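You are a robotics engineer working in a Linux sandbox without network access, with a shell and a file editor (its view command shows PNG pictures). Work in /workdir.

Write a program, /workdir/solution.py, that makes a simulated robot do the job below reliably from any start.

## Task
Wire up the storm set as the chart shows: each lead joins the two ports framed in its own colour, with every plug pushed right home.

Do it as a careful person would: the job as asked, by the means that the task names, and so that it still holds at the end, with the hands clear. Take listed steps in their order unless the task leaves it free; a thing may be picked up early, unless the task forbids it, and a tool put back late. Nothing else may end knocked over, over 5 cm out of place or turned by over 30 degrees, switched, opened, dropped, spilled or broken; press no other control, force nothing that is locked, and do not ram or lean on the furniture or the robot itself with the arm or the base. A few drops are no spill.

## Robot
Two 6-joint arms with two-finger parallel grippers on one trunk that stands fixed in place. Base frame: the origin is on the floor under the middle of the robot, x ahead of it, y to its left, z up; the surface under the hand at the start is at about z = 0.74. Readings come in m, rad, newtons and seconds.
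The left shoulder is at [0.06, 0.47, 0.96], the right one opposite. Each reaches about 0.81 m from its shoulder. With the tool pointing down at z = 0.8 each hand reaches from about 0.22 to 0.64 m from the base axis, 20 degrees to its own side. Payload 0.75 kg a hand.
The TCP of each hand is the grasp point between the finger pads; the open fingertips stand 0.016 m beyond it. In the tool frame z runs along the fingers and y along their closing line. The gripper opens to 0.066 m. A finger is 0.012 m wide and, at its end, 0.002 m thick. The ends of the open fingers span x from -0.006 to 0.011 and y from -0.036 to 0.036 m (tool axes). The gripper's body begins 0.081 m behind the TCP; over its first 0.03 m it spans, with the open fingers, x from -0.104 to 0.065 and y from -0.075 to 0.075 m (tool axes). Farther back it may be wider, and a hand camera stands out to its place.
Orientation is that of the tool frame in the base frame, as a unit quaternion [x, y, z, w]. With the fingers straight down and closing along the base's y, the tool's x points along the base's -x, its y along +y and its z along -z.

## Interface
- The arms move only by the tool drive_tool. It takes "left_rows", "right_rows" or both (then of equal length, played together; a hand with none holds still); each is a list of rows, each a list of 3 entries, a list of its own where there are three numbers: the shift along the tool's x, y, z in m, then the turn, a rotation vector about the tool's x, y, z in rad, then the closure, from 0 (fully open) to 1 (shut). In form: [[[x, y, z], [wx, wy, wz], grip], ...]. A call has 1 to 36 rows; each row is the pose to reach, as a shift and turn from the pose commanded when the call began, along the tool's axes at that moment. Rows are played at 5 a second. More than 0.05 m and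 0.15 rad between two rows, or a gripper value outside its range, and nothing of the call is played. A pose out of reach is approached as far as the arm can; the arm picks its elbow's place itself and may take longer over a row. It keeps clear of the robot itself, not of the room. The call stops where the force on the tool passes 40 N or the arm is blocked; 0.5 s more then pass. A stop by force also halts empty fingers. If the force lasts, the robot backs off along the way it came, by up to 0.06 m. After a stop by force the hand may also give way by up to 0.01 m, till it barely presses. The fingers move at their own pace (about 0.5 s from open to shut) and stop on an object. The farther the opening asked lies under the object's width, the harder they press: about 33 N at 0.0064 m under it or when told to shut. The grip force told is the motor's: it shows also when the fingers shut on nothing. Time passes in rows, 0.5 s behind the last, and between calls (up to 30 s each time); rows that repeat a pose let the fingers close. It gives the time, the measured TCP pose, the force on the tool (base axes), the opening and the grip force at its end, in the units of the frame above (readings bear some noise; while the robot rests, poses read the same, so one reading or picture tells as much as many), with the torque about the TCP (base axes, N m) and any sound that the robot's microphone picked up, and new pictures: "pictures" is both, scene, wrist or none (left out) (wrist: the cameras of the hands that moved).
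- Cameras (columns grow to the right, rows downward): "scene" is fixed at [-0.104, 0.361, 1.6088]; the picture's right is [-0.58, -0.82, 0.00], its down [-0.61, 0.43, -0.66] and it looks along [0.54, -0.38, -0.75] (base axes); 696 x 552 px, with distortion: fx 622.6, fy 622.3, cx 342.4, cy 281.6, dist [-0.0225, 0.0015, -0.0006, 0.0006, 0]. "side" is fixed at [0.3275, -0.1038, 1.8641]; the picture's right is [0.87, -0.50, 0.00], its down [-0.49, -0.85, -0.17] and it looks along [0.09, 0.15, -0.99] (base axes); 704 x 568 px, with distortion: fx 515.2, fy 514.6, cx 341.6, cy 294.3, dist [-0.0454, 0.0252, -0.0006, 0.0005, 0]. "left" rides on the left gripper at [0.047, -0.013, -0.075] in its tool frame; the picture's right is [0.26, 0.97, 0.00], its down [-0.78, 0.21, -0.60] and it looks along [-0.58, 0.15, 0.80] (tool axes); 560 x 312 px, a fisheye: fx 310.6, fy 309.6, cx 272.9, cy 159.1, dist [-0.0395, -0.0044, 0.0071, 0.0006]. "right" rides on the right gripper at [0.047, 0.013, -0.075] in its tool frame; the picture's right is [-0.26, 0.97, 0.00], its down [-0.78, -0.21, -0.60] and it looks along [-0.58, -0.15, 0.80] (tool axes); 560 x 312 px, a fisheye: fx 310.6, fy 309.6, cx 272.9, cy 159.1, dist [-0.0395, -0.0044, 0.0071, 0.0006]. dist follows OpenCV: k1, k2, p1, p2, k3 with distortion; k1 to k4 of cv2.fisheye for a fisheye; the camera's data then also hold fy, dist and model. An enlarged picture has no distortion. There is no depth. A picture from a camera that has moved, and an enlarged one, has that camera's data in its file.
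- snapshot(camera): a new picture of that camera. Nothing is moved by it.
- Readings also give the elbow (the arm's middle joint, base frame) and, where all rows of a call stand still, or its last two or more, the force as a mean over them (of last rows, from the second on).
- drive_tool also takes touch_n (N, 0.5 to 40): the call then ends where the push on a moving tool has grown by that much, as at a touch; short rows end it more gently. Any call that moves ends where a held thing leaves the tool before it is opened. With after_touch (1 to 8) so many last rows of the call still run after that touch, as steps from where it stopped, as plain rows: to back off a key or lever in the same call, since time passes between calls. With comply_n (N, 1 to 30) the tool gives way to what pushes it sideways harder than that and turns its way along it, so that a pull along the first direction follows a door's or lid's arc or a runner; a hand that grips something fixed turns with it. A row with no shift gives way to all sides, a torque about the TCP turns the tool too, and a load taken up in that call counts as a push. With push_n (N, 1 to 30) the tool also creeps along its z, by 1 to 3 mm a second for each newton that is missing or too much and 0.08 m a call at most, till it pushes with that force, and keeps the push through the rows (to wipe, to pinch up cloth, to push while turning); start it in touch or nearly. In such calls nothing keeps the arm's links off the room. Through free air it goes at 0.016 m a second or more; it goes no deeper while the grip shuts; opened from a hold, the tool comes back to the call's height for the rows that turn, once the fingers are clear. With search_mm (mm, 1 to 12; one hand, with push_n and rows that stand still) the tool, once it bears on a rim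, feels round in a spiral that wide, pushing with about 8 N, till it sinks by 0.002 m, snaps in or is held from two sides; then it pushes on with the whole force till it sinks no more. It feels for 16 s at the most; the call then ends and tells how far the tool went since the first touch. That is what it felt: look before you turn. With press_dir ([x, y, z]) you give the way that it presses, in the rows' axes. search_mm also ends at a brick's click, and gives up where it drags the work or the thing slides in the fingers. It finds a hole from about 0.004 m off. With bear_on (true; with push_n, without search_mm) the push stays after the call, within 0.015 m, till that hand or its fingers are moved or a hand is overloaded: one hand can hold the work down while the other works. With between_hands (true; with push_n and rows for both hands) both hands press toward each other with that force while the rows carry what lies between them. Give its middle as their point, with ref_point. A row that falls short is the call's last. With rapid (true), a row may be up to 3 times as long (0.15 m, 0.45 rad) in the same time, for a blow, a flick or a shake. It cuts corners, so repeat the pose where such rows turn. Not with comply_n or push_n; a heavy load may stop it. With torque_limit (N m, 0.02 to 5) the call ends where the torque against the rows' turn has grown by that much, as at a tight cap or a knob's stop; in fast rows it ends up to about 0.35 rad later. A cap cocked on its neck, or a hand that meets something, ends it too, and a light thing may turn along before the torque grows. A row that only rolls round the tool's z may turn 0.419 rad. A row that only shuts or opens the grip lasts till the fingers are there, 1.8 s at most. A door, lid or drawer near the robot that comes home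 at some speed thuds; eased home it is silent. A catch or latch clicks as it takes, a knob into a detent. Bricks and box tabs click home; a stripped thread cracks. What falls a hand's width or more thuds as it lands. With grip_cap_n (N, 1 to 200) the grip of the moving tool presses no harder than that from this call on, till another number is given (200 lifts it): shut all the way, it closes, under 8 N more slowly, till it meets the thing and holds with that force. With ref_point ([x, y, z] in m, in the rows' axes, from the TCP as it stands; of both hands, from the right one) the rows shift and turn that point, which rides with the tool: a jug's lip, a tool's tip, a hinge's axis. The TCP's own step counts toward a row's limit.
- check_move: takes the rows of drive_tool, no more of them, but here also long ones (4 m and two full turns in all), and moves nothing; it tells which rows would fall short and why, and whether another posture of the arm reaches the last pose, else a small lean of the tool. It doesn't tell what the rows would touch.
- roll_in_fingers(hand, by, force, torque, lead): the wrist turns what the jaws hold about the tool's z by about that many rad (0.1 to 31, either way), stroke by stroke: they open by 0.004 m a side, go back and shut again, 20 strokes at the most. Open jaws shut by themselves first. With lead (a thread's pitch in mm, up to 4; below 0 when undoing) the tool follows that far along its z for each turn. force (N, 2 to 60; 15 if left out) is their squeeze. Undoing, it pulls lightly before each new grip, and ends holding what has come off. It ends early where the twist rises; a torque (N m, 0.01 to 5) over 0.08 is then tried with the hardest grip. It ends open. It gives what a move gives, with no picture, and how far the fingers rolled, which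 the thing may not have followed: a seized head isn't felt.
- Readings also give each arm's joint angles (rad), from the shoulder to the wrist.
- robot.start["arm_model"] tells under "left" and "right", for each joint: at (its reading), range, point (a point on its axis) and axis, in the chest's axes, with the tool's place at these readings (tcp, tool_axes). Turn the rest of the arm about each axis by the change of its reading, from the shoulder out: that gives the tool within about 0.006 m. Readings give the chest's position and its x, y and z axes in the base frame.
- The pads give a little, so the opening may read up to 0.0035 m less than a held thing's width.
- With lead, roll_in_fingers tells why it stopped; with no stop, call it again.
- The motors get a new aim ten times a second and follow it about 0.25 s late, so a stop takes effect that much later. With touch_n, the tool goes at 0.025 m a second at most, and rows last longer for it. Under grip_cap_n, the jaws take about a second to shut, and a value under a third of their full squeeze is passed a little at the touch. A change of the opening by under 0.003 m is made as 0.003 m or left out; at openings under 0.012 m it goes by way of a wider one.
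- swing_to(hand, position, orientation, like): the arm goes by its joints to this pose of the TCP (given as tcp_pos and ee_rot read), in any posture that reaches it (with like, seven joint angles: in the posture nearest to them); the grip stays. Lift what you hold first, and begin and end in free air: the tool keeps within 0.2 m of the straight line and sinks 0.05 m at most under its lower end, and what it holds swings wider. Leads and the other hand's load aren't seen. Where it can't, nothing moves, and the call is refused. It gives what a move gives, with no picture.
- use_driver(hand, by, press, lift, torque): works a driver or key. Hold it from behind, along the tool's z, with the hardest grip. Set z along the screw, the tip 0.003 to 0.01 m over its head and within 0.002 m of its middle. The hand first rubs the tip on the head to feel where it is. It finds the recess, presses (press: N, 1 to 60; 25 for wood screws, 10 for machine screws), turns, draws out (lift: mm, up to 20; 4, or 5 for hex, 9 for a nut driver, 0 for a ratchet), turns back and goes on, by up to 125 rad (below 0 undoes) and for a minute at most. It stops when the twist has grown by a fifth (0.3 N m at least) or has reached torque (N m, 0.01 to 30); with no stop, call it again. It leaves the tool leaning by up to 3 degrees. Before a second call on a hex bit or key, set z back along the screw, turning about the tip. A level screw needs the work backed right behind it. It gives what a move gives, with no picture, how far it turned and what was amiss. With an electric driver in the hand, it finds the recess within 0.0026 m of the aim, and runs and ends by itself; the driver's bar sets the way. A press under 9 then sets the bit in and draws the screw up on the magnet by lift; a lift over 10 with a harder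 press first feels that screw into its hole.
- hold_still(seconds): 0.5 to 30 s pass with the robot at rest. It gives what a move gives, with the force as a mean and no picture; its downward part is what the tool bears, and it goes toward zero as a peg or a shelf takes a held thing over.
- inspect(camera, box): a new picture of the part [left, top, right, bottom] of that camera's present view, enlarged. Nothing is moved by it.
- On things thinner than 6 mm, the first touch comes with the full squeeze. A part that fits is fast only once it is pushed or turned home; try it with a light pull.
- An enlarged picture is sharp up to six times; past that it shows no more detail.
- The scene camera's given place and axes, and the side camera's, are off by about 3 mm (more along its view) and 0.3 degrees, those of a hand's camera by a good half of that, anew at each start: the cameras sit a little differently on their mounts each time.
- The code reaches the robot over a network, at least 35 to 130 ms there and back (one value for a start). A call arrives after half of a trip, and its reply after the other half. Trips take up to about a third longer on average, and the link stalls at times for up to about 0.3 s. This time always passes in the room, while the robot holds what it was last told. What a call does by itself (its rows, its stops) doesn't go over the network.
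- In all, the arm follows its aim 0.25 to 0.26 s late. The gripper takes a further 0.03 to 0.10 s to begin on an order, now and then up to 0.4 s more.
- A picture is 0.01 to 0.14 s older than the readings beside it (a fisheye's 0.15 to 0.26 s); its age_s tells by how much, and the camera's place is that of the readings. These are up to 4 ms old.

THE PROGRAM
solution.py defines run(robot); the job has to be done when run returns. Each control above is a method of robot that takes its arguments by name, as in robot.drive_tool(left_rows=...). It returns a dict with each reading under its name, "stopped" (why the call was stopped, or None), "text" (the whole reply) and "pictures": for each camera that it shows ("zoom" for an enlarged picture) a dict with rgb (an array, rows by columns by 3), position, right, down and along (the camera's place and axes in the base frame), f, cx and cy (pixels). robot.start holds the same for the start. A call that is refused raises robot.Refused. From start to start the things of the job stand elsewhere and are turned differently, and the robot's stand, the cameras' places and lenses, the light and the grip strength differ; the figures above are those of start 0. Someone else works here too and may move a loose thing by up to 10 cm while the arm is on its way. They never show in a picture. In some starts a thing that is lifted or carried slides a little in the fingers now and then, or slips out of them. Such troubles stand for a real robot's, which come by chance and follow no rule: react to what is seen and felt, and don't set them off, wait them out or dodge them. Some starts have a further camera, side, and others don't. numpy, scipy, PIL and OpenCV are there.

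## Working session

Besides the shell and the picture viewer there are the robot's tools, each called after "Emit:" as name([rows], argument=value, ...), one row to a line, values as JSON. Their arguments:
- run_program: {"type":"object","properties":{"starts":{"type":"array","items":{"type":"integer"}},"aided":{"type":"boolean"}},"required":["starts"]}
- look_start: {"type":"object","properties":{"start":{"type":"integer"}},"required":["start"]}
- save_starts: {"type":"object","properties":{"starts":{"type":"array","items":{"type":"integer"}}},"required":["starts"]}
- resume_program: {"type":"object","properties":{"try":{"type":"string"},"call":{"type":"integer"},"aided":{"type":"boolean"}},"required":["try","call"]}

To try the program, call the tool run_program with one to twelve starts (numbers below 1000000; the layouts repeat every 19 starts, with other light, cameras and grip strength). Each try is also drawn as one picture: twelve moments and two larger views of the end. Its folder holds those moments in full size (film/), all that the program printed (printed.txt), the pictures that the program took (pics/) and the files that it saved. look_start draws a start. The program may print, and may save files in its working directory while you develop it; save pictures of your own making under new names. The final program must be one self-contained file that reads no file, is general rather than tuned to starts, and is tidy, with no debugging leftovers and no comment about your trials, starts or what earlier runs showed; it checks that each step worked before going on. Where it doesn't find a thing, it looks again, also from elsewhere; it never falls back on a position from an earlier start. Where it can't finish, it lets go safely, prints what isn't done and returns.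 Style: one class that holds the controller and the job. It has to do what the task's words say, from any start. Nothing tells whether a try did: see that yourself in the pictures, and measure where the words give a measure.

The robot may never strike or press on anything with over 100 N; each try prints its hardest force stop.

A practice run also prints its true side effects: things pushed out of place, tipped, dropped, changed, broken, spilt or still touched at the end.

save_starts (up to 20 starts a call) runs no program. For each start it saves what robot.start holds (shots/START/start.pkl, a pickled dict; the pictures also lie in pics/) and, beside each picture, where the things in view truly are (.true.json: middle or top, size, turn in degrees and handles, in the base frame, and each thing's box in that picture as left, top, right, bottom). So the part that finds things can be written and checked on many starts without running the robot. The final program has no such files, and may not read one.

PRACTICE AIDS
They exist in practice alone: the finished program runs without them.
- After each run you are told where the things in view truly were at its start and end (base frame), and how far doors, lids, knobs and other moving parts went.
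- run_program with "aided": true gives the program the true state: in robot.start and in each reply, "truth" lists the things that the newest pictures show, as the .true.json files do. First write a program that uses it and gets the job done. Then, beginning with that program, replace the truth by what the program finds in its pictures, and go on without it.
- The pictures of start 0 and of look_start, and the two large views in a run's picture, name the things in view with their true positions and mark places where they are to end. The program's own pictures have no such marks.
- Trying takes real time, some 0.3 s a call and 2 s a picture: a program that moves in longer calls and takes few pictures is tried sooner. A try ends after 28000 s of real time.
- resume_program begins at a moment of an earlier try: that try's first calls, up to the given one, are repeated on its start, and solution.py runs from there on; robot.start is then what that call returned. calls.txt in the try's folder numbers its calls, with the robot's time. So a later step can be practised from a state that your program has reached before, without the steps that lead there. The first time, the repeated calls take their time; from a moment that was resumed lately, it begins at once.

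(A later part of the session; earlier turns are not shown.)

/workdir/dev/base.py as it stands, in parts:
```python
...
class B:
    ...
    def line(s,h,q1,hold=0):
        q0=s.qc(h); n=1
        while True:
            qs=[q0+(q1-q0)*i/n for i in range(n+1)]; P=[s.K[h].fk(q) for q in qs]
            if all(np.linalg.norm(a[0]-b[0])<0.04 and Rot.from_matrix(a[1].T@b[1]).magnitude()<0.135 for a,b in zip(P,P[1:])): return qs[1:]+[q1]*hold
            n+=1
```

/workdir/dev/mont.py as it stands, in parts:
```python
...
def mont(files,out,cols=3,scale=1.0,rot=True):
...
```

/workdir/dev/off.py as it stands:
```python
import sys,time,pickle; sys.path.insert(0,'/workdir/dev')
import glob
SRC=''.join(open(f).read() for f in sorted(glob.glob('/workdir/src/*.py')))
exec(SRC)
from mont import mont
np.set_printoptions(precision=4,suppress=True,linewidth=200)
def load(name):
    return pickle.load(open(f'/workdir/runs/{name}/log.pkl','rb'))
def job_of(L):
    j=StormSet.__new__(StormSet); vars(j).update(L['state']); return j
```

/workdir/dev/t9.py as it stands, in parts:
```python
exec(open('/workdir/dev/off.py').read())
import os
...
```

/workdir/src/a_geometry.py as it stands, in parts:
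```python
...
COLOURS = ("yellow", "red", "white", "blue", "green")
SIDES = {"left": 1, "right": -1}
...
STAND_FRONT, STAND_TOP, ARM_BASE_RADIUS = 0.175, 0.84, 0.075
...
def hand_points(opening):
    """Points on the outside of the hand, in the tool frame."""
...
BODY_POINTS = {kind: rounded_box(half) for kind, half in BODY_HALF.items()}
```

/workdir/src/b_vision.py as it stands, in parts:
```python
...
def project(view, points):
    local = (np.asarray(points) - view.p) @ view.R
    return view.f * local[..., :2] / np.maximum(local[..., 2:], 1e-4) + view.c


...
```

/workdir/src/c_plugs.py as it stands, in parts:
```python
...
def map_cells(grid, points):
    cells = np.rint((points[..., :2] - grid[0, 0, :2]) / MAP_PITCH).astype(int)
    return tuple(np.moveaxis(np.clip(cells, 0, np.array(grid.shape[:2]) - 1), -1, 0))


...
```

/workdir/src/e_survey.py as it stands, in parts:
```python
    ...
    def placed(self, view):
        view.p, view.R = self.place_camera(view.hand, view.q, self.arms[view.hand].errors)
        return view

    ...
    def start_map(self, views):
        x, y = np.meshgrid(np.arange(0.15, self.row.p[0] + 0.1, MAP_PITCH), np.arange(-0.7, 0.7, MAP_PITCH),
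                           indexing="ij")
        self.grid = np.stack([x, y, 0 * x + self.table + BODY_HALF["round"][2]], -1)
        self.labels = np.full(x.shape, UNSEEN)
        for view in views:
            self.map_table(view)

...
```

View /workdir/runs/012_start0/film.png

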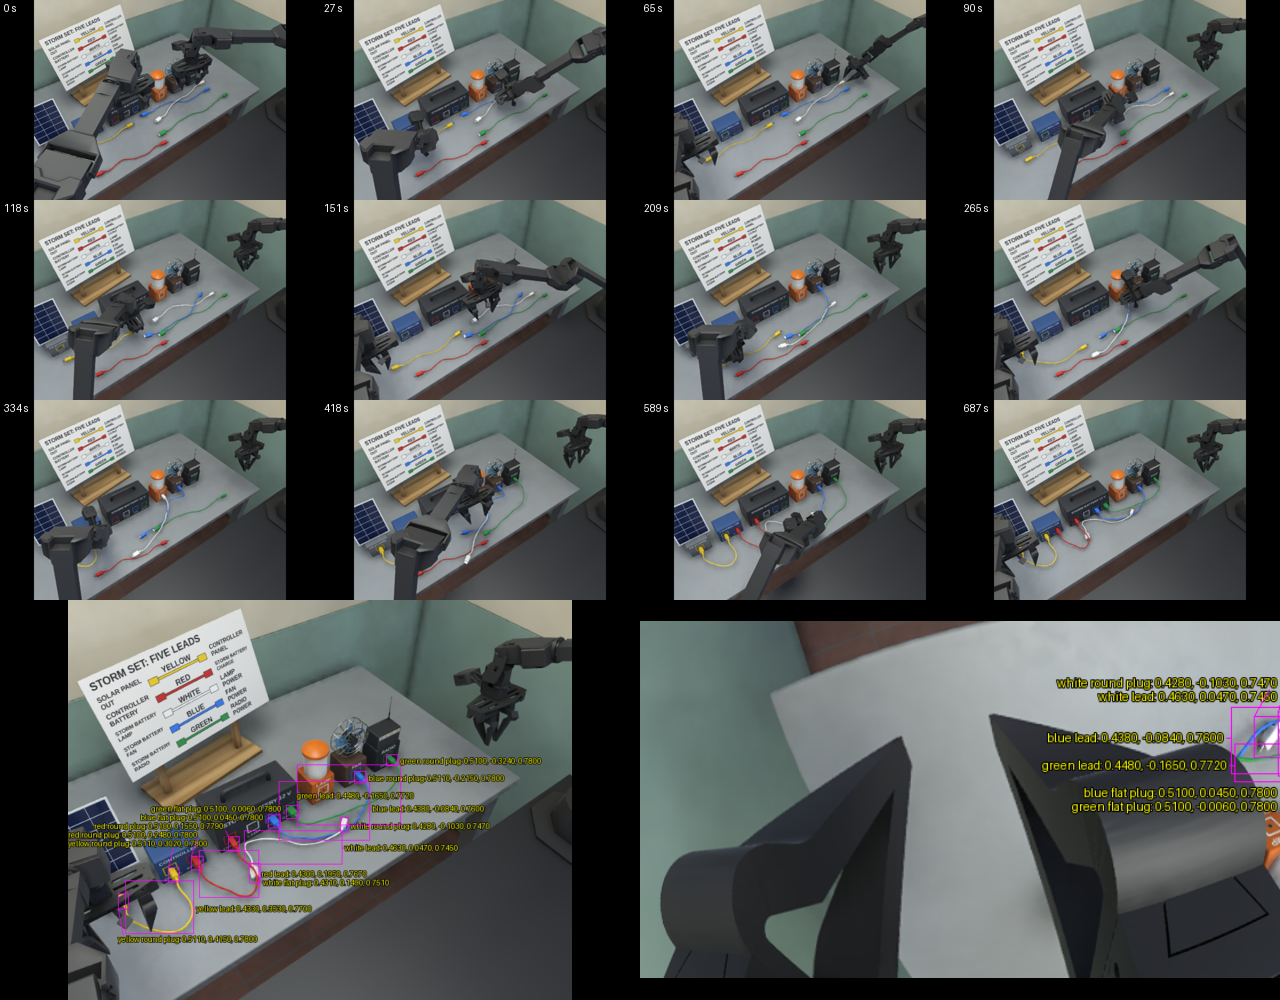

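```bash
cd /workdir; cat dev/mont.py; cat > dev/show.py <<'EOF'
exec(open('/workdir/dev/off.py').read())
import sys
L=load(sys.argv[1]); calls=[int(a) for a in sys.argv[2].split(',')]
sc=float(sys.argv[3]) if len(sys.argv)>3 else 0.5
ims=[]
for v in L['views']:
    if v.call in calls:
        im=v.rgb.copy(); 
        f=getattr(v,'fit',None)
        if f and len(sys.argv)>4:
            for pl,c in ((f['plug'],(255,0,255)),(f['result'],(0,255,255))):
                if pl is None: continue
                px=project(v,BODY_POINTS[pl.kind]@pl.R.T+pl.p); cv2.polylines(im,[cv2.convexHull(px.astype(np.int32))],True,c,1)
        cv2.putText(im,'%d %s %s'%(v.call,v.tag,v.hand),(5,25),0,0.8,(255,255,0),2); ims.append(im); print(v.call,v.tag,im.shape)
mont(ims,'/workdir/v/show.png',min(len(ims),4 if len(ims)>6 else 3),sc)
EOF
python3 dev/show.py 012_start0 401,403,408,413,429,431 0.6
```

```text
import sys
from PIL import Image, ImageDraw
def mont(files,out,cols=3,scale=1.0,rot=True):
    ims=[]
    for f in files:
        im=Image.open(f).convert('RGB') if isinstance(f,str) else Image.fromarray(f)
        if rot and not (isinstance(f,str) and ('scene' in f or 'side' in f or 'film' in f)): im=im.rotate(180)
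        if scale!=1: im=im.resize((int(im.width*scale),int(im.height*scale)),Image.LANCZOS)
        if isinstance(f,str): ImageDraw.Draw(im).text((3,3),f.split('/')[-1],fill=(255,255,0))
        ims.append(im)
    w=max(i.width for i in ims); rows=[ims[i:i+cols] for i in range(0,len(ims),cols)]
    M=Image.new('RGB',(w*cols,sum(max(i.height for i in r) for r in rows))); y=0
    for r in rows:
        for k,i in enumerate(r): M.paste(i,(k*w,y))
        y+=max(i.height for i in r)
    M.save(out)
if __name__=='__main__':
    mont(sys.argv[3:],'/workdir/v/m.png',int(sys.argv[1]),float(sys.argv[2]))
401 look_down_on (560, 560, 3)
403 take (560, 560, 3)
408 handle (560, 560, 3)
413 sight (560, 560, 3)
429 look_down_on (560, 560, 3)
431 look_down_on (560, 560, 3)
```

View /workdir/v/show.png

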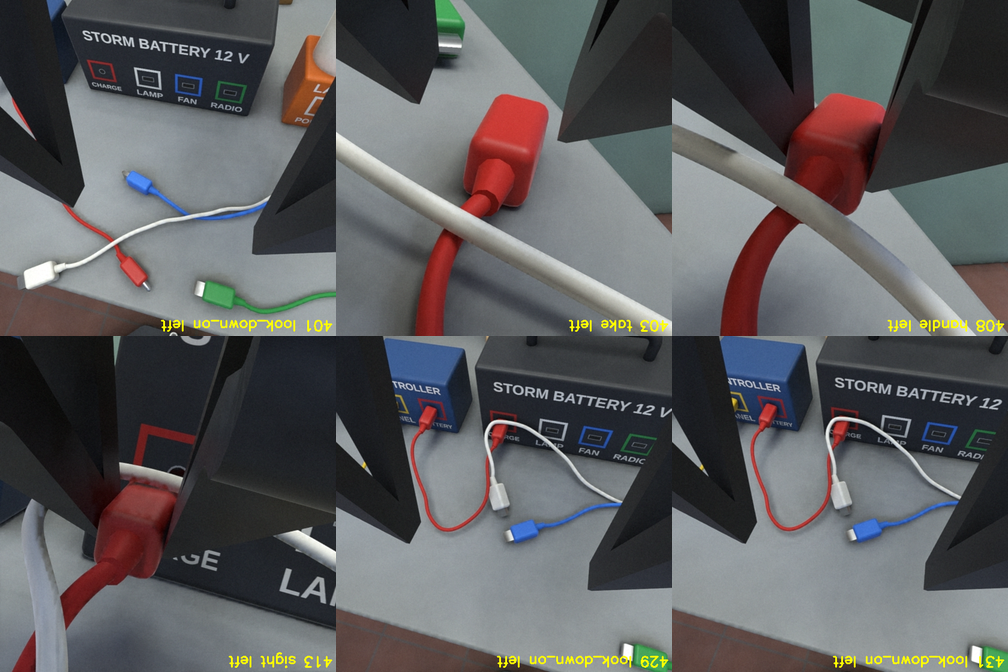

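```bash
cd /workdir/runs; awk '$1>=97 && $1<=116' 012_start1/notes.txt | cut -c1-170;  awk '$1>=146 && $1<=162' 012_start1/notes.txt | cut -c1-170; echo ...; awk '$1>=319 && $1<=399' 012_start1/notes.txt | grep -v steer | cut -c1-170; cd ..; python3 dev/show.py 012_start1 97,99,109,111,148,154,399,401 0.5 1
```

```text
 97 HANDLE wr t128 d13 y-416 yaw-64 port-158 
 97   take right t30 r36 b0 l0 c3.33
100     fit take [-1.0 0.4 0.1][-0.1 0.1 -0.5] q0.93 z749.2
102       STOP stopped in row 4 (right hand): the force on the tool passed its limit at 40 N (the readings are from after the stop); the commanded pose is now the me
102     width [25.7] F [-2.5, 1.8, 5.7] want grip None
102 SETBACK stopped in row 4 (right hand): the force on the tool passed its limit at 40 N (the readings are from after the stop); the commanded pose is now the measured o
109 HANDLE wr t156 d12 y-416 yaw-64 port-158 
109   take right t30 r36 b0 l0 c3.47
112     fit take [-1.3 0.2 0.6][-0.1 0.1 -0.4] q0.92 z749.3
114       STOP stopped in row 4 (right hand): the force on the tool passed its limit at 40 N (the readings are from after the stop); the commanded pose is now the me
114     width [25.7] F [-3.5, 0.3, 6.8] want grip None
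114 SETBACK stopped in row 4 (right hand): the force on the tool passed its limit at 40 N (the readings are from after the stop); the commanded pose is now the measured o
146 HANDLE wr t222 d12 y-416 yaw-64 port-158 
146   take right t30 r36 b0 l0 c3.49
149     fit take [-1.0 0.2 0.3][-0.1 0.2 -0.3] q0.96 z749.3
151     at grasp, tool miss [-0.5 0.6 -4.8] F [-26.0, -0.3, 26.0]
152     width [15.6] F [-6.7, 0.3, 12.0] want grip [4.0 -0.0 14.4]
154     grip False [4.0 -0.0 14.4] tilt 30.0 yaw 0.0 roll -0.0  w [13.3]
154   lay at d156 y-336 yaw-64 c0.84
162 HANDLE gr t259 d92 y-499 yaw-80 port-372 
162   take right t42 r0 b0 l0 c0.21
...
319 HANDLE wf t460 d183 y-118 yaw137 port48 
319   take right t42 r-8 b0 l0 c0.87
321     fit take [0.3 -0.8 4.0][0.2 -0.4 0.1] q0.79 z749.0
323     at grasp, tool miss [0.8 1.6 -0.3] F [-4.0, -7.5, 7.4]
324     width [17.5] F [-4.1, -4.3, 5.9] want grip [3.7 0.0 14.4]
326     grip False [3.7 0.0 14.4] tilt 42.0 yaw -0.0 roll 0.0  w [17.5]
326   lay at d178 y-118 yaw137 c0.90
333 HANDLE rr t486 d202 y3 yaw-114 port109 
333   take left t42 r0 b0 l0 c0.15
335     fit take [2.4 -0.5 7.2][0.0 -0.8 -0.1] q0.93 z749.2
337     at grasp, tool miss [0.5 2.8 1.0] F [-1.5, 3.4, 2.9]
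338     width [12.9] F [-3.2, 5.2, 5.7] want grip [3.2 -0.0 13.8]
340     grip True [3.2 0.3 10.7] tilt 40.9 yaw 1.1 roll -0.1 q0.77 w [12.9]
343     grip True [3.8 -0.0 10.5] tilt 41.0 yaw 0.9 roll -0.8 q0.77 w [12.9]
343     port moved [-0.2 -0.1 -0.4] [-0.1 -0.6 0.4] tip [-19.1 -1.1 -1.4]
345     grip True [3.3 0.2 11.3] tilt 40.2 yaw 0.9 roll -0.0 q0.77 w [12.9]
345     port moved [-0.2 -0.1 0.2] [0.1 -0.3 -0.1] tip [-7.2 -0.2 -0.7]
355     fit shortfall [0.1 -0.2 -0.5][0.3 -1.0 0.8] q0.90 z782.1
355   SHORT rr [-0.1]
357 HANDLE wf t520 d176 y-118 yaw135 port48 
357   take right t42 r-8 b0 l0 c0.87
359     fit take [0.1 -1.2 3.6][0.1 0.5 -0.1] q0.78 z749.2
361     at grasp, tool miss [0.2 0.9 -0.1] F [-3.1, -3.0, 2.3]
362     width [17.2] F [-3.6, -2.5, 4.1] want grip [3.7 0.0 14.4]
364     grip True [2.2 -0.5 14.3] tilt 41.3 yaw -1.3 roll -0.1 q0.48 w [17.2]
367     grip True [2.6 -0.2 14.6] tilt 38.1 yaw 0.6 roll -0.1 q0.83 w [17.2]
367     port moved [-0.1 -0.4 -0.9] [0.2 -0.1 -0.0] tip [-17.4 1.2 1.3]
368   lay at d178 y-118 yaw135 c0.82
375 HANDLE wr t558 d150 y-252 yaw69 port-158 
375   take right t42 r8 b0 l0 c0.46
377     fit take [-0.3 -0.2 1.7][0.2 -0.5 0.2] q0.90 z748.8
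379     at grasp, tool miss [1.3 1.5 -0.3] F [-2.6, -1.3, 2.9]
380     width [13.3] F [-2.9, -1.1, 2.7] want grip [3.5 -0.0 14.2]
382     grip True [1.9 -0.4 13.9] tilt 42.4 yaw -0.8 roll -2.4 q0.50 w [13.3]
385     grip True [2.9 0.2 13.7] tilt 42.4 yaw -0.5 roll -1.7 q0.79 w [13.3]
385     port moved [-0.2 0.5 -0.7] [0.1 0.5 0.4] tip [-17.8 -0.1 1.7]
387     grip True [4.5 0.8 10.3] tilt 43.5 yaw -1.1 roll -1.9 q0.69 w [13.3]
387     port moved [0.5 -0.1 0.2] [-0.0 0.1 -0.0] tip [-10.9 -0.9 1.1]
397     fit shortfall [0.0 -0.0 -0.8][-1.5 -2.8 0.4] q0.87 z780.9
397   SHORT wr [-0.0]
399 sweep []
97 look_down_on (560, 560, 3)
109 look_down_on (560, 560, 3)
154 handle (560, 560, 3)
399 look_down_on (560, 560, 3)
401 sweep (560, 560, 3)
```

View /workdir/v/show.png

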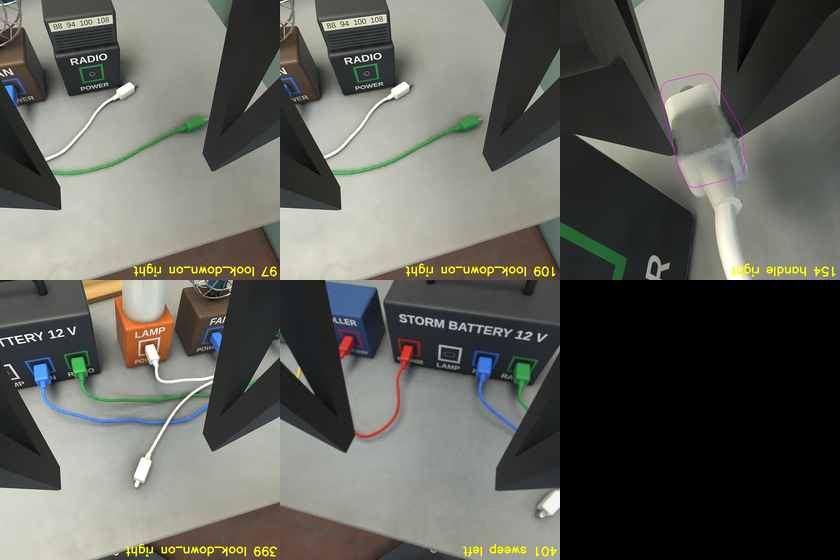

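```bash
cd /workdir/runs; awk '$1>=190 && $1<=209' 012_start5/notes.txt | cut -c1-170; awk '$1>=297 && $1<=311' 012_start5/notes.txt | cut -c1-170; awk '$1>=478 && $1<=513' 012_start5/notes.txt | cut -c1-170; cd ..; python3 dev/show.py 012_start5 190,197,297,404,478,492,499,513 0.5 1; sed -n '196,206p;298,306p' runs/012_start5/calls.txt | cut -c1-200
```

```text
190 HANDLE wf t268 d95 y-65 yaw55 port-57 
190   take right t42 r-8 b0 l0 c0.93
192     fit take [-1.6 -1.2 -0.1][-0.2 -0.1 0.3] q0.91 z749.5
194     at grasp, tool miss [-0.5 0.4 0.1] F [-3.8, -5.2, 6.2]
195     width [17.3] F [-1.8, -1.8, 3.8] want grip [3.7 -0.0 14.4]
197     grip False [3.7 -0.0 14.4] tilt 42.0 yaw -0.0 roll 0.0  w [16.9]
197   lay at d104 y-65 yaw25 c0.75
203 SETBACK it found no way there; nothing moved ['step', 'look_down_on', 'bring', 'travel', 'swing', 'call', 'call', '_answer']
209 HANDLE br t297 d153 y-429 yaw-15 port-365 
209   take right t0 r-12 b0 l0 c0.23
297 HANDLE wf t407 d102 y-60 yaw38 port-57 
297   take right t42 r0 b0 l0 c0.56
300     width [26.6] F [-1.9, -3.0, 1.9] want grip None
300 SETBACK an arm did not get where it was sent ['step', 'handle', 'handle', 'take', 'take', 'bring', 'travel']
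305 SETBACK it found no way there; nothing moved ['step', 'look_down_on', 'bring', 'travel', 'swing', 'call', 'call', '_answer']
311 HANDLE gr t430 d194 y-451 yaw-88 port-474 
311   take right t0 r-18 b0 l0 c0.30
478 HANDLE bf t631 d117 y-160 yaw71 port-106 
478   take right t42 r8 b0 l0 c0.44
480     fit take [0.4 0.5 3.6][-0.2 -0.1 -0.4] q0.77 z749.8
482     at grasp, tool miss [-0.8 -0.0 0.2] F [-2.4, -3.2, 6.2]
483     width [16.9] F [-2.1, -3.9, 6.0] want grip [3.7 -0.0 14.4]
485     grip True [4.3 -0.7 13.0] tilt 42.5 yaw 0.3 roll -0.7 q0.64 w [16.9]
489       steer -18.0 r0  tip [-16.9 -0.3 -0.6] F [-1.6, -8.9, 2.0] 
490     grip True [4.5 -0.6 13.7] tilt 42.3 yaw 0.2 roll -0.1 q0.58 w [16.9]
490     port moved [0.3 0.4 -1.0] [0.1 -0.2 0.0] tip [-16.9 -0.7 -0.2]
491       steer -8.0 r0  tip [-7.5 0.3 0.2] F [-2.3, -8.1, 2.1] 
492     grip False [4.5 -0.6 13.7] tilt 42.3 yaw 0.2 roll -0.1  w [16.9]
492 SETBACK the blue plug and its port can't be made out ['step', 'handle', 'handle', 'plug_in', 'sight', 'sight']
498       HEARD pop
499 HANDLE bf t663 d71 y-110 yaw40 port-106 CORD
499   take right t15 r-6 b0 l4 c0.17
501     fit take [0.1 0.7 1.6][-0.5 -0.3 0.4] q0.79 z750.7
503     at grasp, tool miss [-1.2 -0.3 -1.2] F [-1.2, -2.6, 3.3]
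504     width [17.3] F [-3.2, -3.5, 3.4] want grip [4.9 0.0 16.2]
506     grip True [7.1 -0.1 15.7] tilt 17.1 yaw -0.9 roll -3.4 q0.78 w [17.3]
506   lay at d116 y-50 yaw40 c1.01
513 sweep []
190 look_down_on (560, 560, 3)
197 handle (560, 560, 3)
297 look_down_on (560, 560, 3)
404 look_down_on (560, 560, 3)
478 look_down_on (560, 560, 3)
492 sight (560, 560, 3)
499 look_down_on (560, 560, 3)
513 look_down_on (560, 560, 3)
196 277.8 s drive_tool
197 277.8 s inspect
198 280.8 s drive_tool
199 282.2 s drive_tool
200 282.9 s drive_tool
201 284.1 s drive_tool
202 285.5 s drive_tool
203 286.3 s drive_tool
204 288.8 s drive_tool
205 289.7 s drive_tool
206 290.8 s drive_tool
298 410.4 s drive_tool
299 411.3 s swing_to
300 413.1 s drive_tool
301 413.9 s drive_tool
302 415.1 s drive_tool
303 416.0 s drive_tool
304 416.9 s swing_to
305 418.2 s drive_tool
306 420.9 s drive_tool
```

View /workdir/v/show.png

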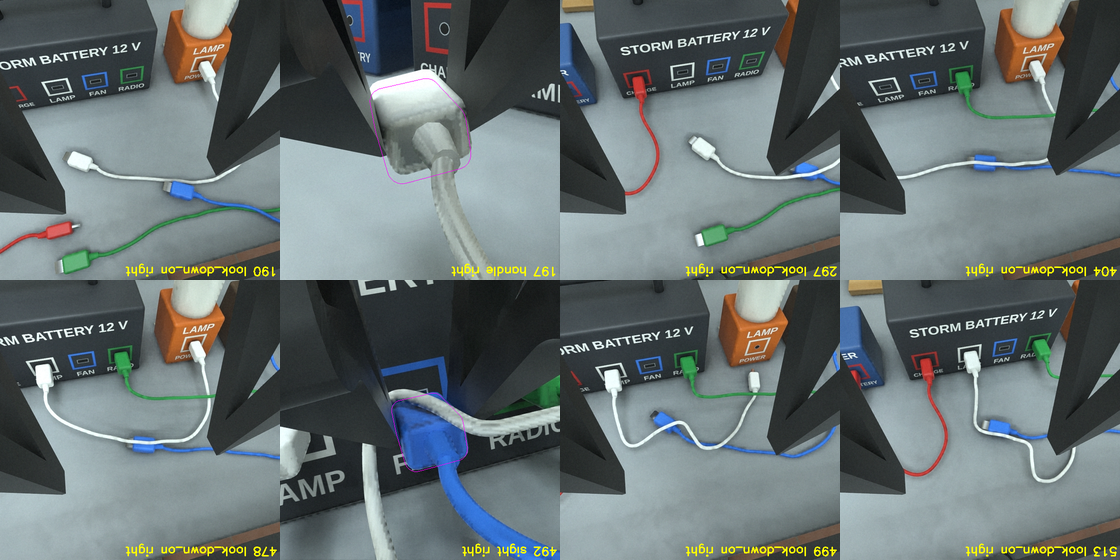

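```bash
cd /workdir; ls runs shots; cat dev/truth.py; python3 - <<'EOF'
import json,glob
f=sorted(glob.glob('/workdir/shots/0/**/*.true.json',recursive=True)); print(f)
d=json.load(open([a for a in f if 'side' in a][0]))
print(type(d), len(d))
for t in (d if isinstance(d,list) else d.get('things',d)): print(str(t)[:220])
EOF
```

```text
runs:
002_start0
003_start0
004_start0
005_start0
005_start1
005_start3
005_start5
005_start7
005_start9
006_start0
007_start0
008_start0
009_start0
010_start0
010_start2
010_start5
010_start7
011_start1
011_start10
011_start11
011_start12
011_start13
011_start14
011_start17
011_start3
011_start4
011_start6
011_start8
011_start9
012_start0
012_start1
012_start5
012_start8

shots:
0
1
10
11
12
13
14
15
16
17
18
2
3
4
5
6
7
8
9
import json,glob,numpy as np
def shot_truth(s):
    T={}
    for f in glob.glob(f'/workdir/shots/{s}/pics/*.true.json'):
        for t in json.load(open(f))['things'] or []: T[(t['name'],tuple(t['centre']))]=t
    return T
if __name__=='__main__':
  for s in range(19):
    T=shot_truth(s); ch=[k[1][:2] for k in T if 'chart' in k[0]]
    print(s,ch,' '.join('%s%s(%.0f,%.0f,%.0f)'%(k[0][0],k[0].split()[1][0],k[1][0]*1e3,k[1][1]*1e3,(t['yaw']+270)%360-180) for k,t in sorted(T.items()) if 'plug' in k[0]))
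['/workdir/shots/0/pics/000_left.true.json', '/workdir/shots/0/pics/000_right.true.json', '/workdir/shots/0/pics/000_scene.true.json', '/workdir/shots/0/pics/000_side.true.json']
<class 'dict'> 2
{'name': 'yellow lead', 'centre': [0.476, 0.256, 0.743], 'corners': [[0.477, 0.129, 0.747], [0.474, 0.382, 0.747], [0.474, 0.382, 0.747], [0.477, 0.129, 0.747]], 'top_z': 0.747, 'box': [289, 168, 347, 259]}
{'name': 'yellow round plug', 'centre': [0.474, 0.404, 0.747], 'size': [0.014, 0.014, 0.048], 'yaw': 1.0, 'tilt': 90, 'foot_top_z': [0.74, 0.754], 'box': [280, 151, 292, 168]}
{'name': 'yellow round plug', 'centre': [0.478, 0.108, 0.747], 'size': [0.014, 0.014, 0.048], 'yaw': -179.0, 'tilt': 90, 'foot_top_z': [0.74, 0.754], 'box': [345, 258, 358, 276]}
{'name': 'red lead', 'centre': [0.326, 0.181, 0.743], 'corners': [[0.34, 0.306, 0.747], [0.34, 0.306, 0.747], [0.312, 0.055, 0.747], [0.312, 0.055, 0.747]], 'top_z': 0.747, 'box': [262, 237, 299, 324]}
{'name': 'red round plug', 'centre': [0.343, 0.328, 0.747], 'size': [0.014, 0.014, 0.048], 'yaw': -6.0, 'tilt': 90, 'foot_top_z': [0.74, 0.754]}
{'name': 'red round plug', 'centre': [0.31, 0.033, 0.747], 'size': [0.014, 0.014, 0.048], 'yaw': 174.0, 'tilt': 90, 'foot_top_z': [0.74, 0.754], 'box': [297, 323, 307, 344]}
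{'name': 'white lead', 'centre': [0.47, -0.193, 0.744], 'corners': [[0.497, -0.345, 0.747], [0.432, -0.043, 0.747], [0.432, -0.043, 0.747], [0.497, -0.345, 0.747]], 'top_z': 0.747, 'box': [368, 337, 469, 444]}
{'name': 'white flat plug', 'centre': [0.428, -0.022, 0.747], 'size': [0.018, 0.014, 0.047], 'yaw': 10.0, 'tilt': 90, 'foot_top_z': [0.74, 0.754], 'box': [353, 319, 370, 338]}
{'name': 'white round plug', 'centre': [0.497, -0.367, 0.747], 'size': [0.014, 0.014, 0.048], 'yaw': 180.0, 'tilt': 90, 'foot_top_z': [0.74, 0.754], 'box': [467, 443, 480, 464]}
{'name': 'blue lead', 'centre': [0.467, -0.168, 0.743], 'corners': [[0.492, -0.006, 0.747], [0.492, -0.006, 0.747], [0.444, -0.33, 0.747], [0.444, -0.33, 0.747]], 'top_z': 0.747, 'box': [382, 309, 443, 451]}
{'name': 'blue flat plug', 'centre': [0.494, 0.016, 0.747], 'size': [0.018, 0.014, 0.047], 'yaw': -5.0, 'tilt': 90, 'foot_top_z': [0.74, 0.754], 'box': [372, 288, 385, 309]}
{'name': 'blue round plug', 'centre': [0.443, -0.352, 0.747], 'size': [0.014, 0.014, 0.048], 'yaw': 178.0, 'tilt': 90, 'foot_top_z': [0.74, 0.754], 'box': [441, 450, 454, 471]}
{'name': 'green lead', 'centre': [0.356, -0.196, 0.743], 'corners': [[0.357, -0.377, 0.747], [0.354, -0.014, 0.747], [0.354, -0.014, 0.747], [0.357, -0.377, 0.747]], 'top_z': 0.747, 'box': [375, 424, 420, 493]}
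{'name': 'green flat plug', 'centre': [0.354, 0.007, 0.747], 'size': [0.018, 0.014, 0.047], 'yaw': 0.0, 'tilt': 90, 'foot_top_z': [0.74, 0.754], 'box': [318, 323, 328, 334]}
{'name': 'green round plug', 'centre': [0.357, -0.399, 0.747], 'size': [0.014, 0.014, 0.048], 'yaw': -180.0, 'tilt': 90, 'foot_top_z': [0.74, 0.754], 'box': [418, 491, 431, 513]}
```

```bash
cd /workdir; cat > dev/maps.py <<'EOF'
exec(open('/workdir/dev/off.py').read())
import os
PAL=np.array([[240,210,0],[230,30,30],[255,255,255],[40,90,255],[20,190,60],[110,110,110],[40,40,40],[0,0,0]],np.uint8)
def draw(j,name):
    im=PAL[j.labels][::-1,::-1].copy()
    def px(p): i,k=map_cells(j.grid,np.array(p)); return (int(im.shape[1]-1-k),int(im.shape[0]-1-i))
    for p in j.ports: cv2.circle(im,px(p.p+0.012*X),7,PAL[COLOURS.index(p.colour)].tolist(),-1 if p.filled else 2)
    for p in j.plugs: cv2.line(im,px(p.p),px(p.p+0.03*p.R[:,0]),(255,0,255),1)
    cv2.putText(im,name,(5,20),0,0.7,(255,255,0),2)
    top=px([j.row.p[0]+0.03,0,0])[1]
    return im[max(top,0):top+200]
if __name__=='__main__':
    ims=[]
    for r in sys.argv[1:]:
        L=load(r); j=job_of(L); j.plugs=[]; j.spans={}
        for p in j.ports: p.filled=False
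        j.start_map([j.placed(v) for v in L['views'] if v.tag in('sweep','<listcomp>')][:8]); im=draw(j,r); cv2.putText(im,r[4:],(5,20),0,0.7,(255,255,0),2); ims.append(im)
    mont(ims,'/workdir/v/maps.png',2,0.8,rot=False)
EOF
python3 dev/maps.py 010_start0 011_start1 010_start2 011_start3 011_start4 010_start5 011_start6 010_start7 011_start8 011_start9 011_start10 011_start11 011_start12 011_start13 011_start14 011_start17
```

```text
(no output)
```

View /workdir/v/maps.png

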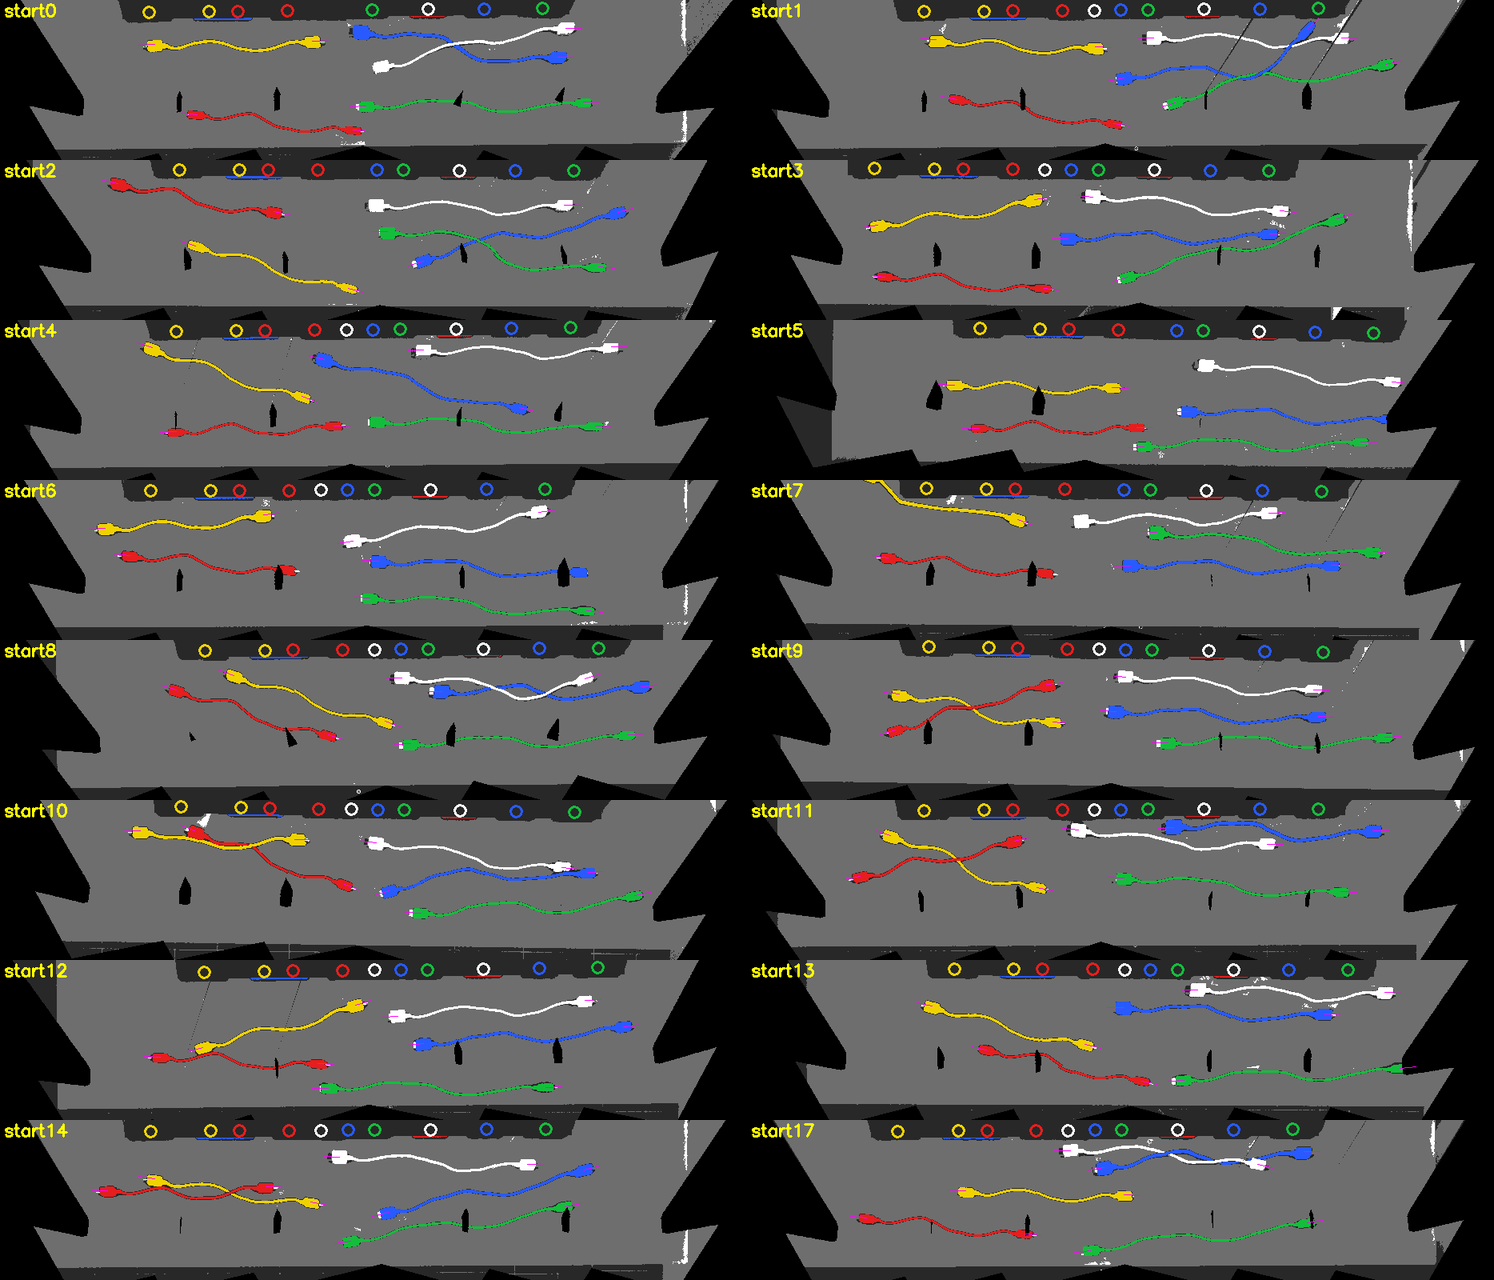

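```bash
cd /workdir; cat > dev/c1.py <<'EOF'
exec(open('/workdir/dev/off.py').read())
L=load(sys.argv[1]); j=job_of(L)
for i in [int(a) for a in sys.argv[2].split(',')]:
    e=L['log'][i-1]; n,k=e['call']
    print(i,n,{a:(len(b) if 'rows' in a else b) for a,b in k.items() if a!='like'},'t',e.get('time_s'))
    for h in SIDES:
        if h+'_tcp_pos' in e:
            p=np.array(e[h+'_tcp_pos']); R=Rotation.from_quat(e[h+'_ee_rot']).as_matrix(); pts=hand_points(0.03)@R.T+p
            print('   ',h,p,'z',R[:,2].round(2),'q',np.round(e[h+'_joint angles'],2),'F',e[h+'_contact_force'],'stand %.3f'%np.maximum(pts[:,0]-STAND_FRONT,pts[:,2]-STAND_TOP).min())
    t=e['text']; print('   ',[l for l in t.split('\n') if not l.startswith(('left_','right_','time_s','chest','truth'))][:3])
EOF
python3 dev/c1.py 012_start5 198,199,202,203,204,298,299,300,304,305 | cut -c1-330
```

```text
198 drive_tool {'right_rows': 8} t 280.8
    left [0.2381 0.4233 0.9477] z [-0.27 -0.05 -0.96] q [ 0.16 -0.32  0.    2.32  0.09  1.41  0.21] F [1.8, 0.0, -0.7] stand 0.091
    right [ 0.2991 -0.0505  0.7905] z [ 0.59  0.35 -0.73] q [ 1.24  0.54  0.    2.02 -1.63  0.46  2.17] F [-1.3, -4.0, 1.4] stand 0.010
    ["right joints allow a turn about the tool's z of: [0.873, -1.745]"]
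199 drive_tool {'right_rows': 4} t 282.2
    left [0.2381 0.4233 0.9477] z [-0.27 -0.05 -0.96] q [ 0.16 -0.32  0.    2.32  0.09  1.41  0.21] F [0.8, -0.9, -0.4] stand 0.091
    right [ 0.2976 -0.0504  0.7623] z [ 0.58  0.35 -0.73] q [ 1.24  0.62  0.    2.01 -1.78  0.46  2.33] F [-1.3, -2.7, 2.8] stand 0.008
    ["right joints allow a turn about the tool's z of: [0.698, -1.396]"]
202 drive_tool {'right_rows': 6} t 285.5
    left [0.2381 0.4233 0.9477] z [-0.27 -0.05 -0.96] q [ 0.16 -0.32  0.    2.32  0.09  1.41  0.21] F [0.0, -0.4, 0.2] stand 0.091
    right [ 0.2762 -0.0616  0.7921] z [ 0.59  0.35 -0.73] q [ 1.29  0.5   0.    2.09 -1.67  0.48  2.25] F [1.9, 3.3, -2.5] stand -0.001
    ["right hand out of reach, approached as far as the arm can: row 4 (row 4: the arm would meet the robot's body; short by 0.007 m and 0.0 rad)", "right joints allow a turn about the tool's z of: [0.0, -0.175]"]
203 drive_tool {'right_rows': 16} t 286.3
    left [0.2381 0.4233 0.9477] z [-0.27 -0.05 -0.96] q [ 0.16 -0.32  0.    2.32  0.09  1.41  0.21] F [0.0, -1.1, -0.7] stand 0.091
    right [ 0.2752 -0.07    0.7965] z [ 0.6   0.33 -0.73] q [ 1.29  0.48  0.    2.12 -1.65  0.5   2.22] F [1.8, 3.2, -4.7] stand -0.002
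    ["right hand out of reach, approached as far as the arm can: row 1 (row 1: the arm would meet the robot's body; short by 0.021 m and 0.07 rad)", "right joints allow a turn about the tool's z of: [0.0, -0.175]"]
204 drive_tool {'right_rows': 14} t 288.8
    left [0.2381 0.4233 0.9478] z [-0.27 -0.05 -0.96] q [ 0.16 -0.32  0.    2.32  0.09  1.41  0.21] F [0.6, 0.5, 0.1] stand 0.092
    right [0.2997 0.1246 0.8796] z [0.92 0.38 0.06] q [ 1.47  1.05  0.    1.2  -1.94  1.24  2.14] F [-0.7, -5.3, 3.1] stand -0.014
    ["right hand out of reach, approached as far as the arm can: row 9 (row 9: the arm would meet the robot's body; short by 0.006 m and 0.017 rad)", "right joints allow a turn about the tool's z of: [0.873, 0.0]"]
298 drive_tool {'right_rows': 18} t 410.4
    left [0.2399 0.4216 0.9477] z [-0.27 -0.05 -0.96] q [ 0.16 -0.32  0.    2.31  0.1   1.41  0.2 ] F [3.0, -2.4, -1.5] stand 0.091
    right [ 0.2688 -0.0503  0.8329] z [ 0.67  0.34 -0.66] q [ 1.36  0.44  0.    2.07 -1.55  0.62  2.1 ] F [0.5, 0.6, 1.5] stand -0.003
    ["right hand out of reach, approached as far as the arm can: row 13 (row 13: the arm would meet the robot's body; short by 0.004 m and 0.0 rad)", "right joints allow a turn about the tool's z of: [0.873, -0.524]"]
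299 swing_to {'hand': 'right', 'position': [0.2695636717170435, -0.05033682279754889, 0.848509942239105], 'orientation': [-0.26814761662507325, 0.8695391263343341, 0.06816159356228535, 0.409087473084994]} t 411.3
    left [0.2398 0.4216 0.9476] z [-0.27 -0.05 -0.96] q [ 0.16 -0.32  0.    2.31  0.1   1.41  0.2 ] F [3.3, -0.7, -1.2] stand 0.091
    right [ 0.2675 -0.0547  0.8312] z [ 0.67  0.32 -0.68] q [ 1.36  0.44  0.    2.07 -1.5   0.62  2.03] F [0.8, 3.6, -3.1] stand -0.003
    []
300 drive_tool {'right_rows': 6} t 413.1
    left [0.2395 0.4217 0.9476] z [-0.27 -0.05 -0.96] q [ 0.16 -0.32  0.    2.31  0.1   1.41  0.2 ] F [3.9, -1.3, -0.7] stand 0.091
    right [ 0.2748 -0.0755  0.7797] z [ 0.47  0.44 -0.76] q [ 1.2   0.48  0.    2.18 -2.11  0.33  2.45] F [-1.9, -3.0, 1.9] stand -0.003
    ["right joints allow a turn about the tool's z of: [0.524, 0.0]"]
304 swing_to {'hand': 'right', 'position': [0.26707451864417353, -0.083482844221318, 0.8040048496957118], 'orientation': [-0.359496347109544, 0.86828077985564, 0.11436144064672903, 0.3221371208683973]} t 416.9
    left [0.2392 0.4219 0.9476] z [-0.27 -0.05 -0.96] q [ 0.16 -0.32  0.    2.31  0.1   1.41  0.2 ] F [3.0, -1.2, -0.8] stand 0.091
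    right [ 0.2651 -0.0885  0.7885] z [ 0.47  0.41 -0.78] q [ 1.22  0.42  0.    2.22 -1.92  0.32  2.26] F [0.9, 3.3, -3.9] stand -0.006
    []
305 drive_tool {'right_rows': 18} t 418.2
    left [0.2391 0.4219 0.9476] z [-0.27 -0.05 -0.96] q [ 0.16 -0.32  0.    2.31  0.1   1.41  0.2 ] F [3.4, -0.9, -0.7] stand 0.091
    right [ 0.2649 -0.0885  0.789 ] z [ 0.47  0.41 -0.78] q [ 1.22  0.42  0.    2.22 -1.91  0.32  2.26] F [0.9, 3.3, -3.1] stand -0.006
    ["right hand out of reach, approached as far as the arm can: row 1 (row 1: the arm would meet the robot's body; short by 0.032 m and 0.087 rad)", "right joints allow a turn about the tool's z of: [0.0, -0.175]"]
```

```bash
cd /workdir; python3 - <<'EOF'
import pickle
exec(open('/workdir/dev/off.py').read())
L=load('012_start5'); e=L['log'][202]; print([k for k in e if 'left' not in k]); print({k:v for k,v in e.items() if k not in('call','text','truth') and not k.startswith(('left','right'))}); print(e['text'][-600:] if 'truth' not in e['text'] else e['text'][:1500])
print(L['views'][-1].truth[:2] if L['views'][-1].truth else None)
print(set(str(e.get('heard')) for r in ('012_start0','012_start5','012_start1') for e in load(r)['log']))
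EOF
cat dev/t8.py
```

```text
['call', 'stopped', 'text', 'time_s', 'right_tcp_pos', 'right_ee_rot', 'right_contact_force', 'right_torque', 'right_gripper_width', 'right_gripper_force', 'right_joint angles', 'right_elbow', 'right hand out of reach, approached as far as the arm can', "right joints allow a turn about the tool's z of", 'chest position', 'chest axes', 'truth']
{'stopped': None, 'time_s': 286.3, 'chest position': [0.0001, -0.0001, 0.96], 'chest axes': [[1.0, 0.0, 0.0], [0.0, 1.0, 0.0], [0.0, 0.0, 1.0]]}
2752, -0.07, 0.7965]
right_ee_rot: [-0.263, 0.892, 0.082, 0.358]
right_contact_force: [1.8, 3.2, -4.7]
right_torque: [0.0, 0.11, 0.08]
right_gripper_width: 0.0659
right_gripper_force: 0.0
right_joint angles: [1.29, 0.478, 0.0, 2.117, -1.651, 0.501, 2.222]
right_elbow: [0.1131, -0.286, 1.199]
right hand out of reach, approached as far as the arm can: row 1 (row 1: the arm would meet the robot's body; short by 0.021 m and 0.07 rad)
right joints allow a turn about the tool's z of: [0.0, -0.175]
chest position: [0.0001, -0.0001, 0.96]
chest axes: [[1.0, 0.0, 0.0], [0.0, 1.0, 0.0], [0.0, 0.0, 1.0]]
[{'name': 'yellow lead', 'centre': [0.333, 0.201, 0.77], 'corners': [[0.389, 0.152, 0.781], [0.389, 0.265, 0.78], [0.31, 0.226, 0.765], [0.304, 0.16, 0.766]], 'top_z': 0.781}, {'name': 'yellow round plug', 'centre': [0.411, 0.265, 0.78], 'size': [0.014, 0.014, 0.048], 'yaw': -90.0, 'tilt': 90, 'foot_top_z': [0.773, 0.787]}]
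{'pop', 'snap', 'None'}
exec(open('/workdir/dev/off.py').read())
import os
runs=[os.path.basename(d) for d in sorted(glob.glob('/workdir/runs/01[01]_start*'))]
PAL=np.array([[240,210,0],[220,0,0],[255,255,255],[0,80,255],[0,170,0],[110,110,110],[60,30,60],[0,0,0]],np.uint8)
ims=[]; E={}
for r in runs:
    L=load(r); j=job_of(L); vs=[j.placed(v) for v in L['views'] if v.tag=='sweep']
    T={(t['name'],tuple(t['centre'])):t for v in L['views'] for t in v.truth or [] if 'plug' in t['name']}
    x,y=np.meshgrid(np.arange(0.15,j.row.p[0]+0.1,MAP_PITCH),np.arange(-0.7,0.7,MAP_PITCH),indexing='ij'); G=np.stack([x,y,0*x+j.table+0.007],-1)
    ys=[p.p[1] for p in j.ports]; wall=(j.distance_to_row(G)<0)&(y<max(ys)+0.05)&(y>min(ys)-0.05)
    M=np.full(x.shape,-1); got={k:[] for k in T}; t0=time.time()
    for v in vs:
        arm=j.arms[v.hand]; lab=label_table(v,G,finger_mask(v,moved(*arm.mount,arm.errors[6:]))); lab[wall]=OTHER
        M=np.where(lab!=UNSEEN,lab,M)
        for p in find_plugs(v,G,lab):
            k=min(T,key=lambda k:length(np.array(k[1])[:2]-p.p[:2])); d=p.p-k[1]; dy=(np.degrees(np.arctan2(p.R[1,0],p.R[0,0]))-T[k]['yaw']-90+180)%360-180
            ok=length(d[:2])<0.019 and k[0].startswith(p.colour+' '+p.kind) and abs(dy)<8
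            if ok: got[k].append(p); E.setdefault(p.colour,[]).append([*(d*1e3),dy,p.quality,0])
            else: print('  BAD',r,v.hand,p.colour,p.kind,p.p,'near',k[0],(d*1e3).round(),round(dy),p.quality)
    print(r,'%.1fs'%(time.time()-t0),len(T),[len(g) for g in got.values()],[k for k,g in got.items() if not g])
    ims.append(PAL[M][::-1,::-1].copy())
for c,e in E.items(): e=np.array(e); print(c,len(e),'mean',e.mean(0).round(2),'std',e.std(0).round(2),'min share',e[:,4].min(),'max noise',e[:,5].max())
mont(ims[:12],'/workdir/v/m.png',2,0.9,rot=False)
```

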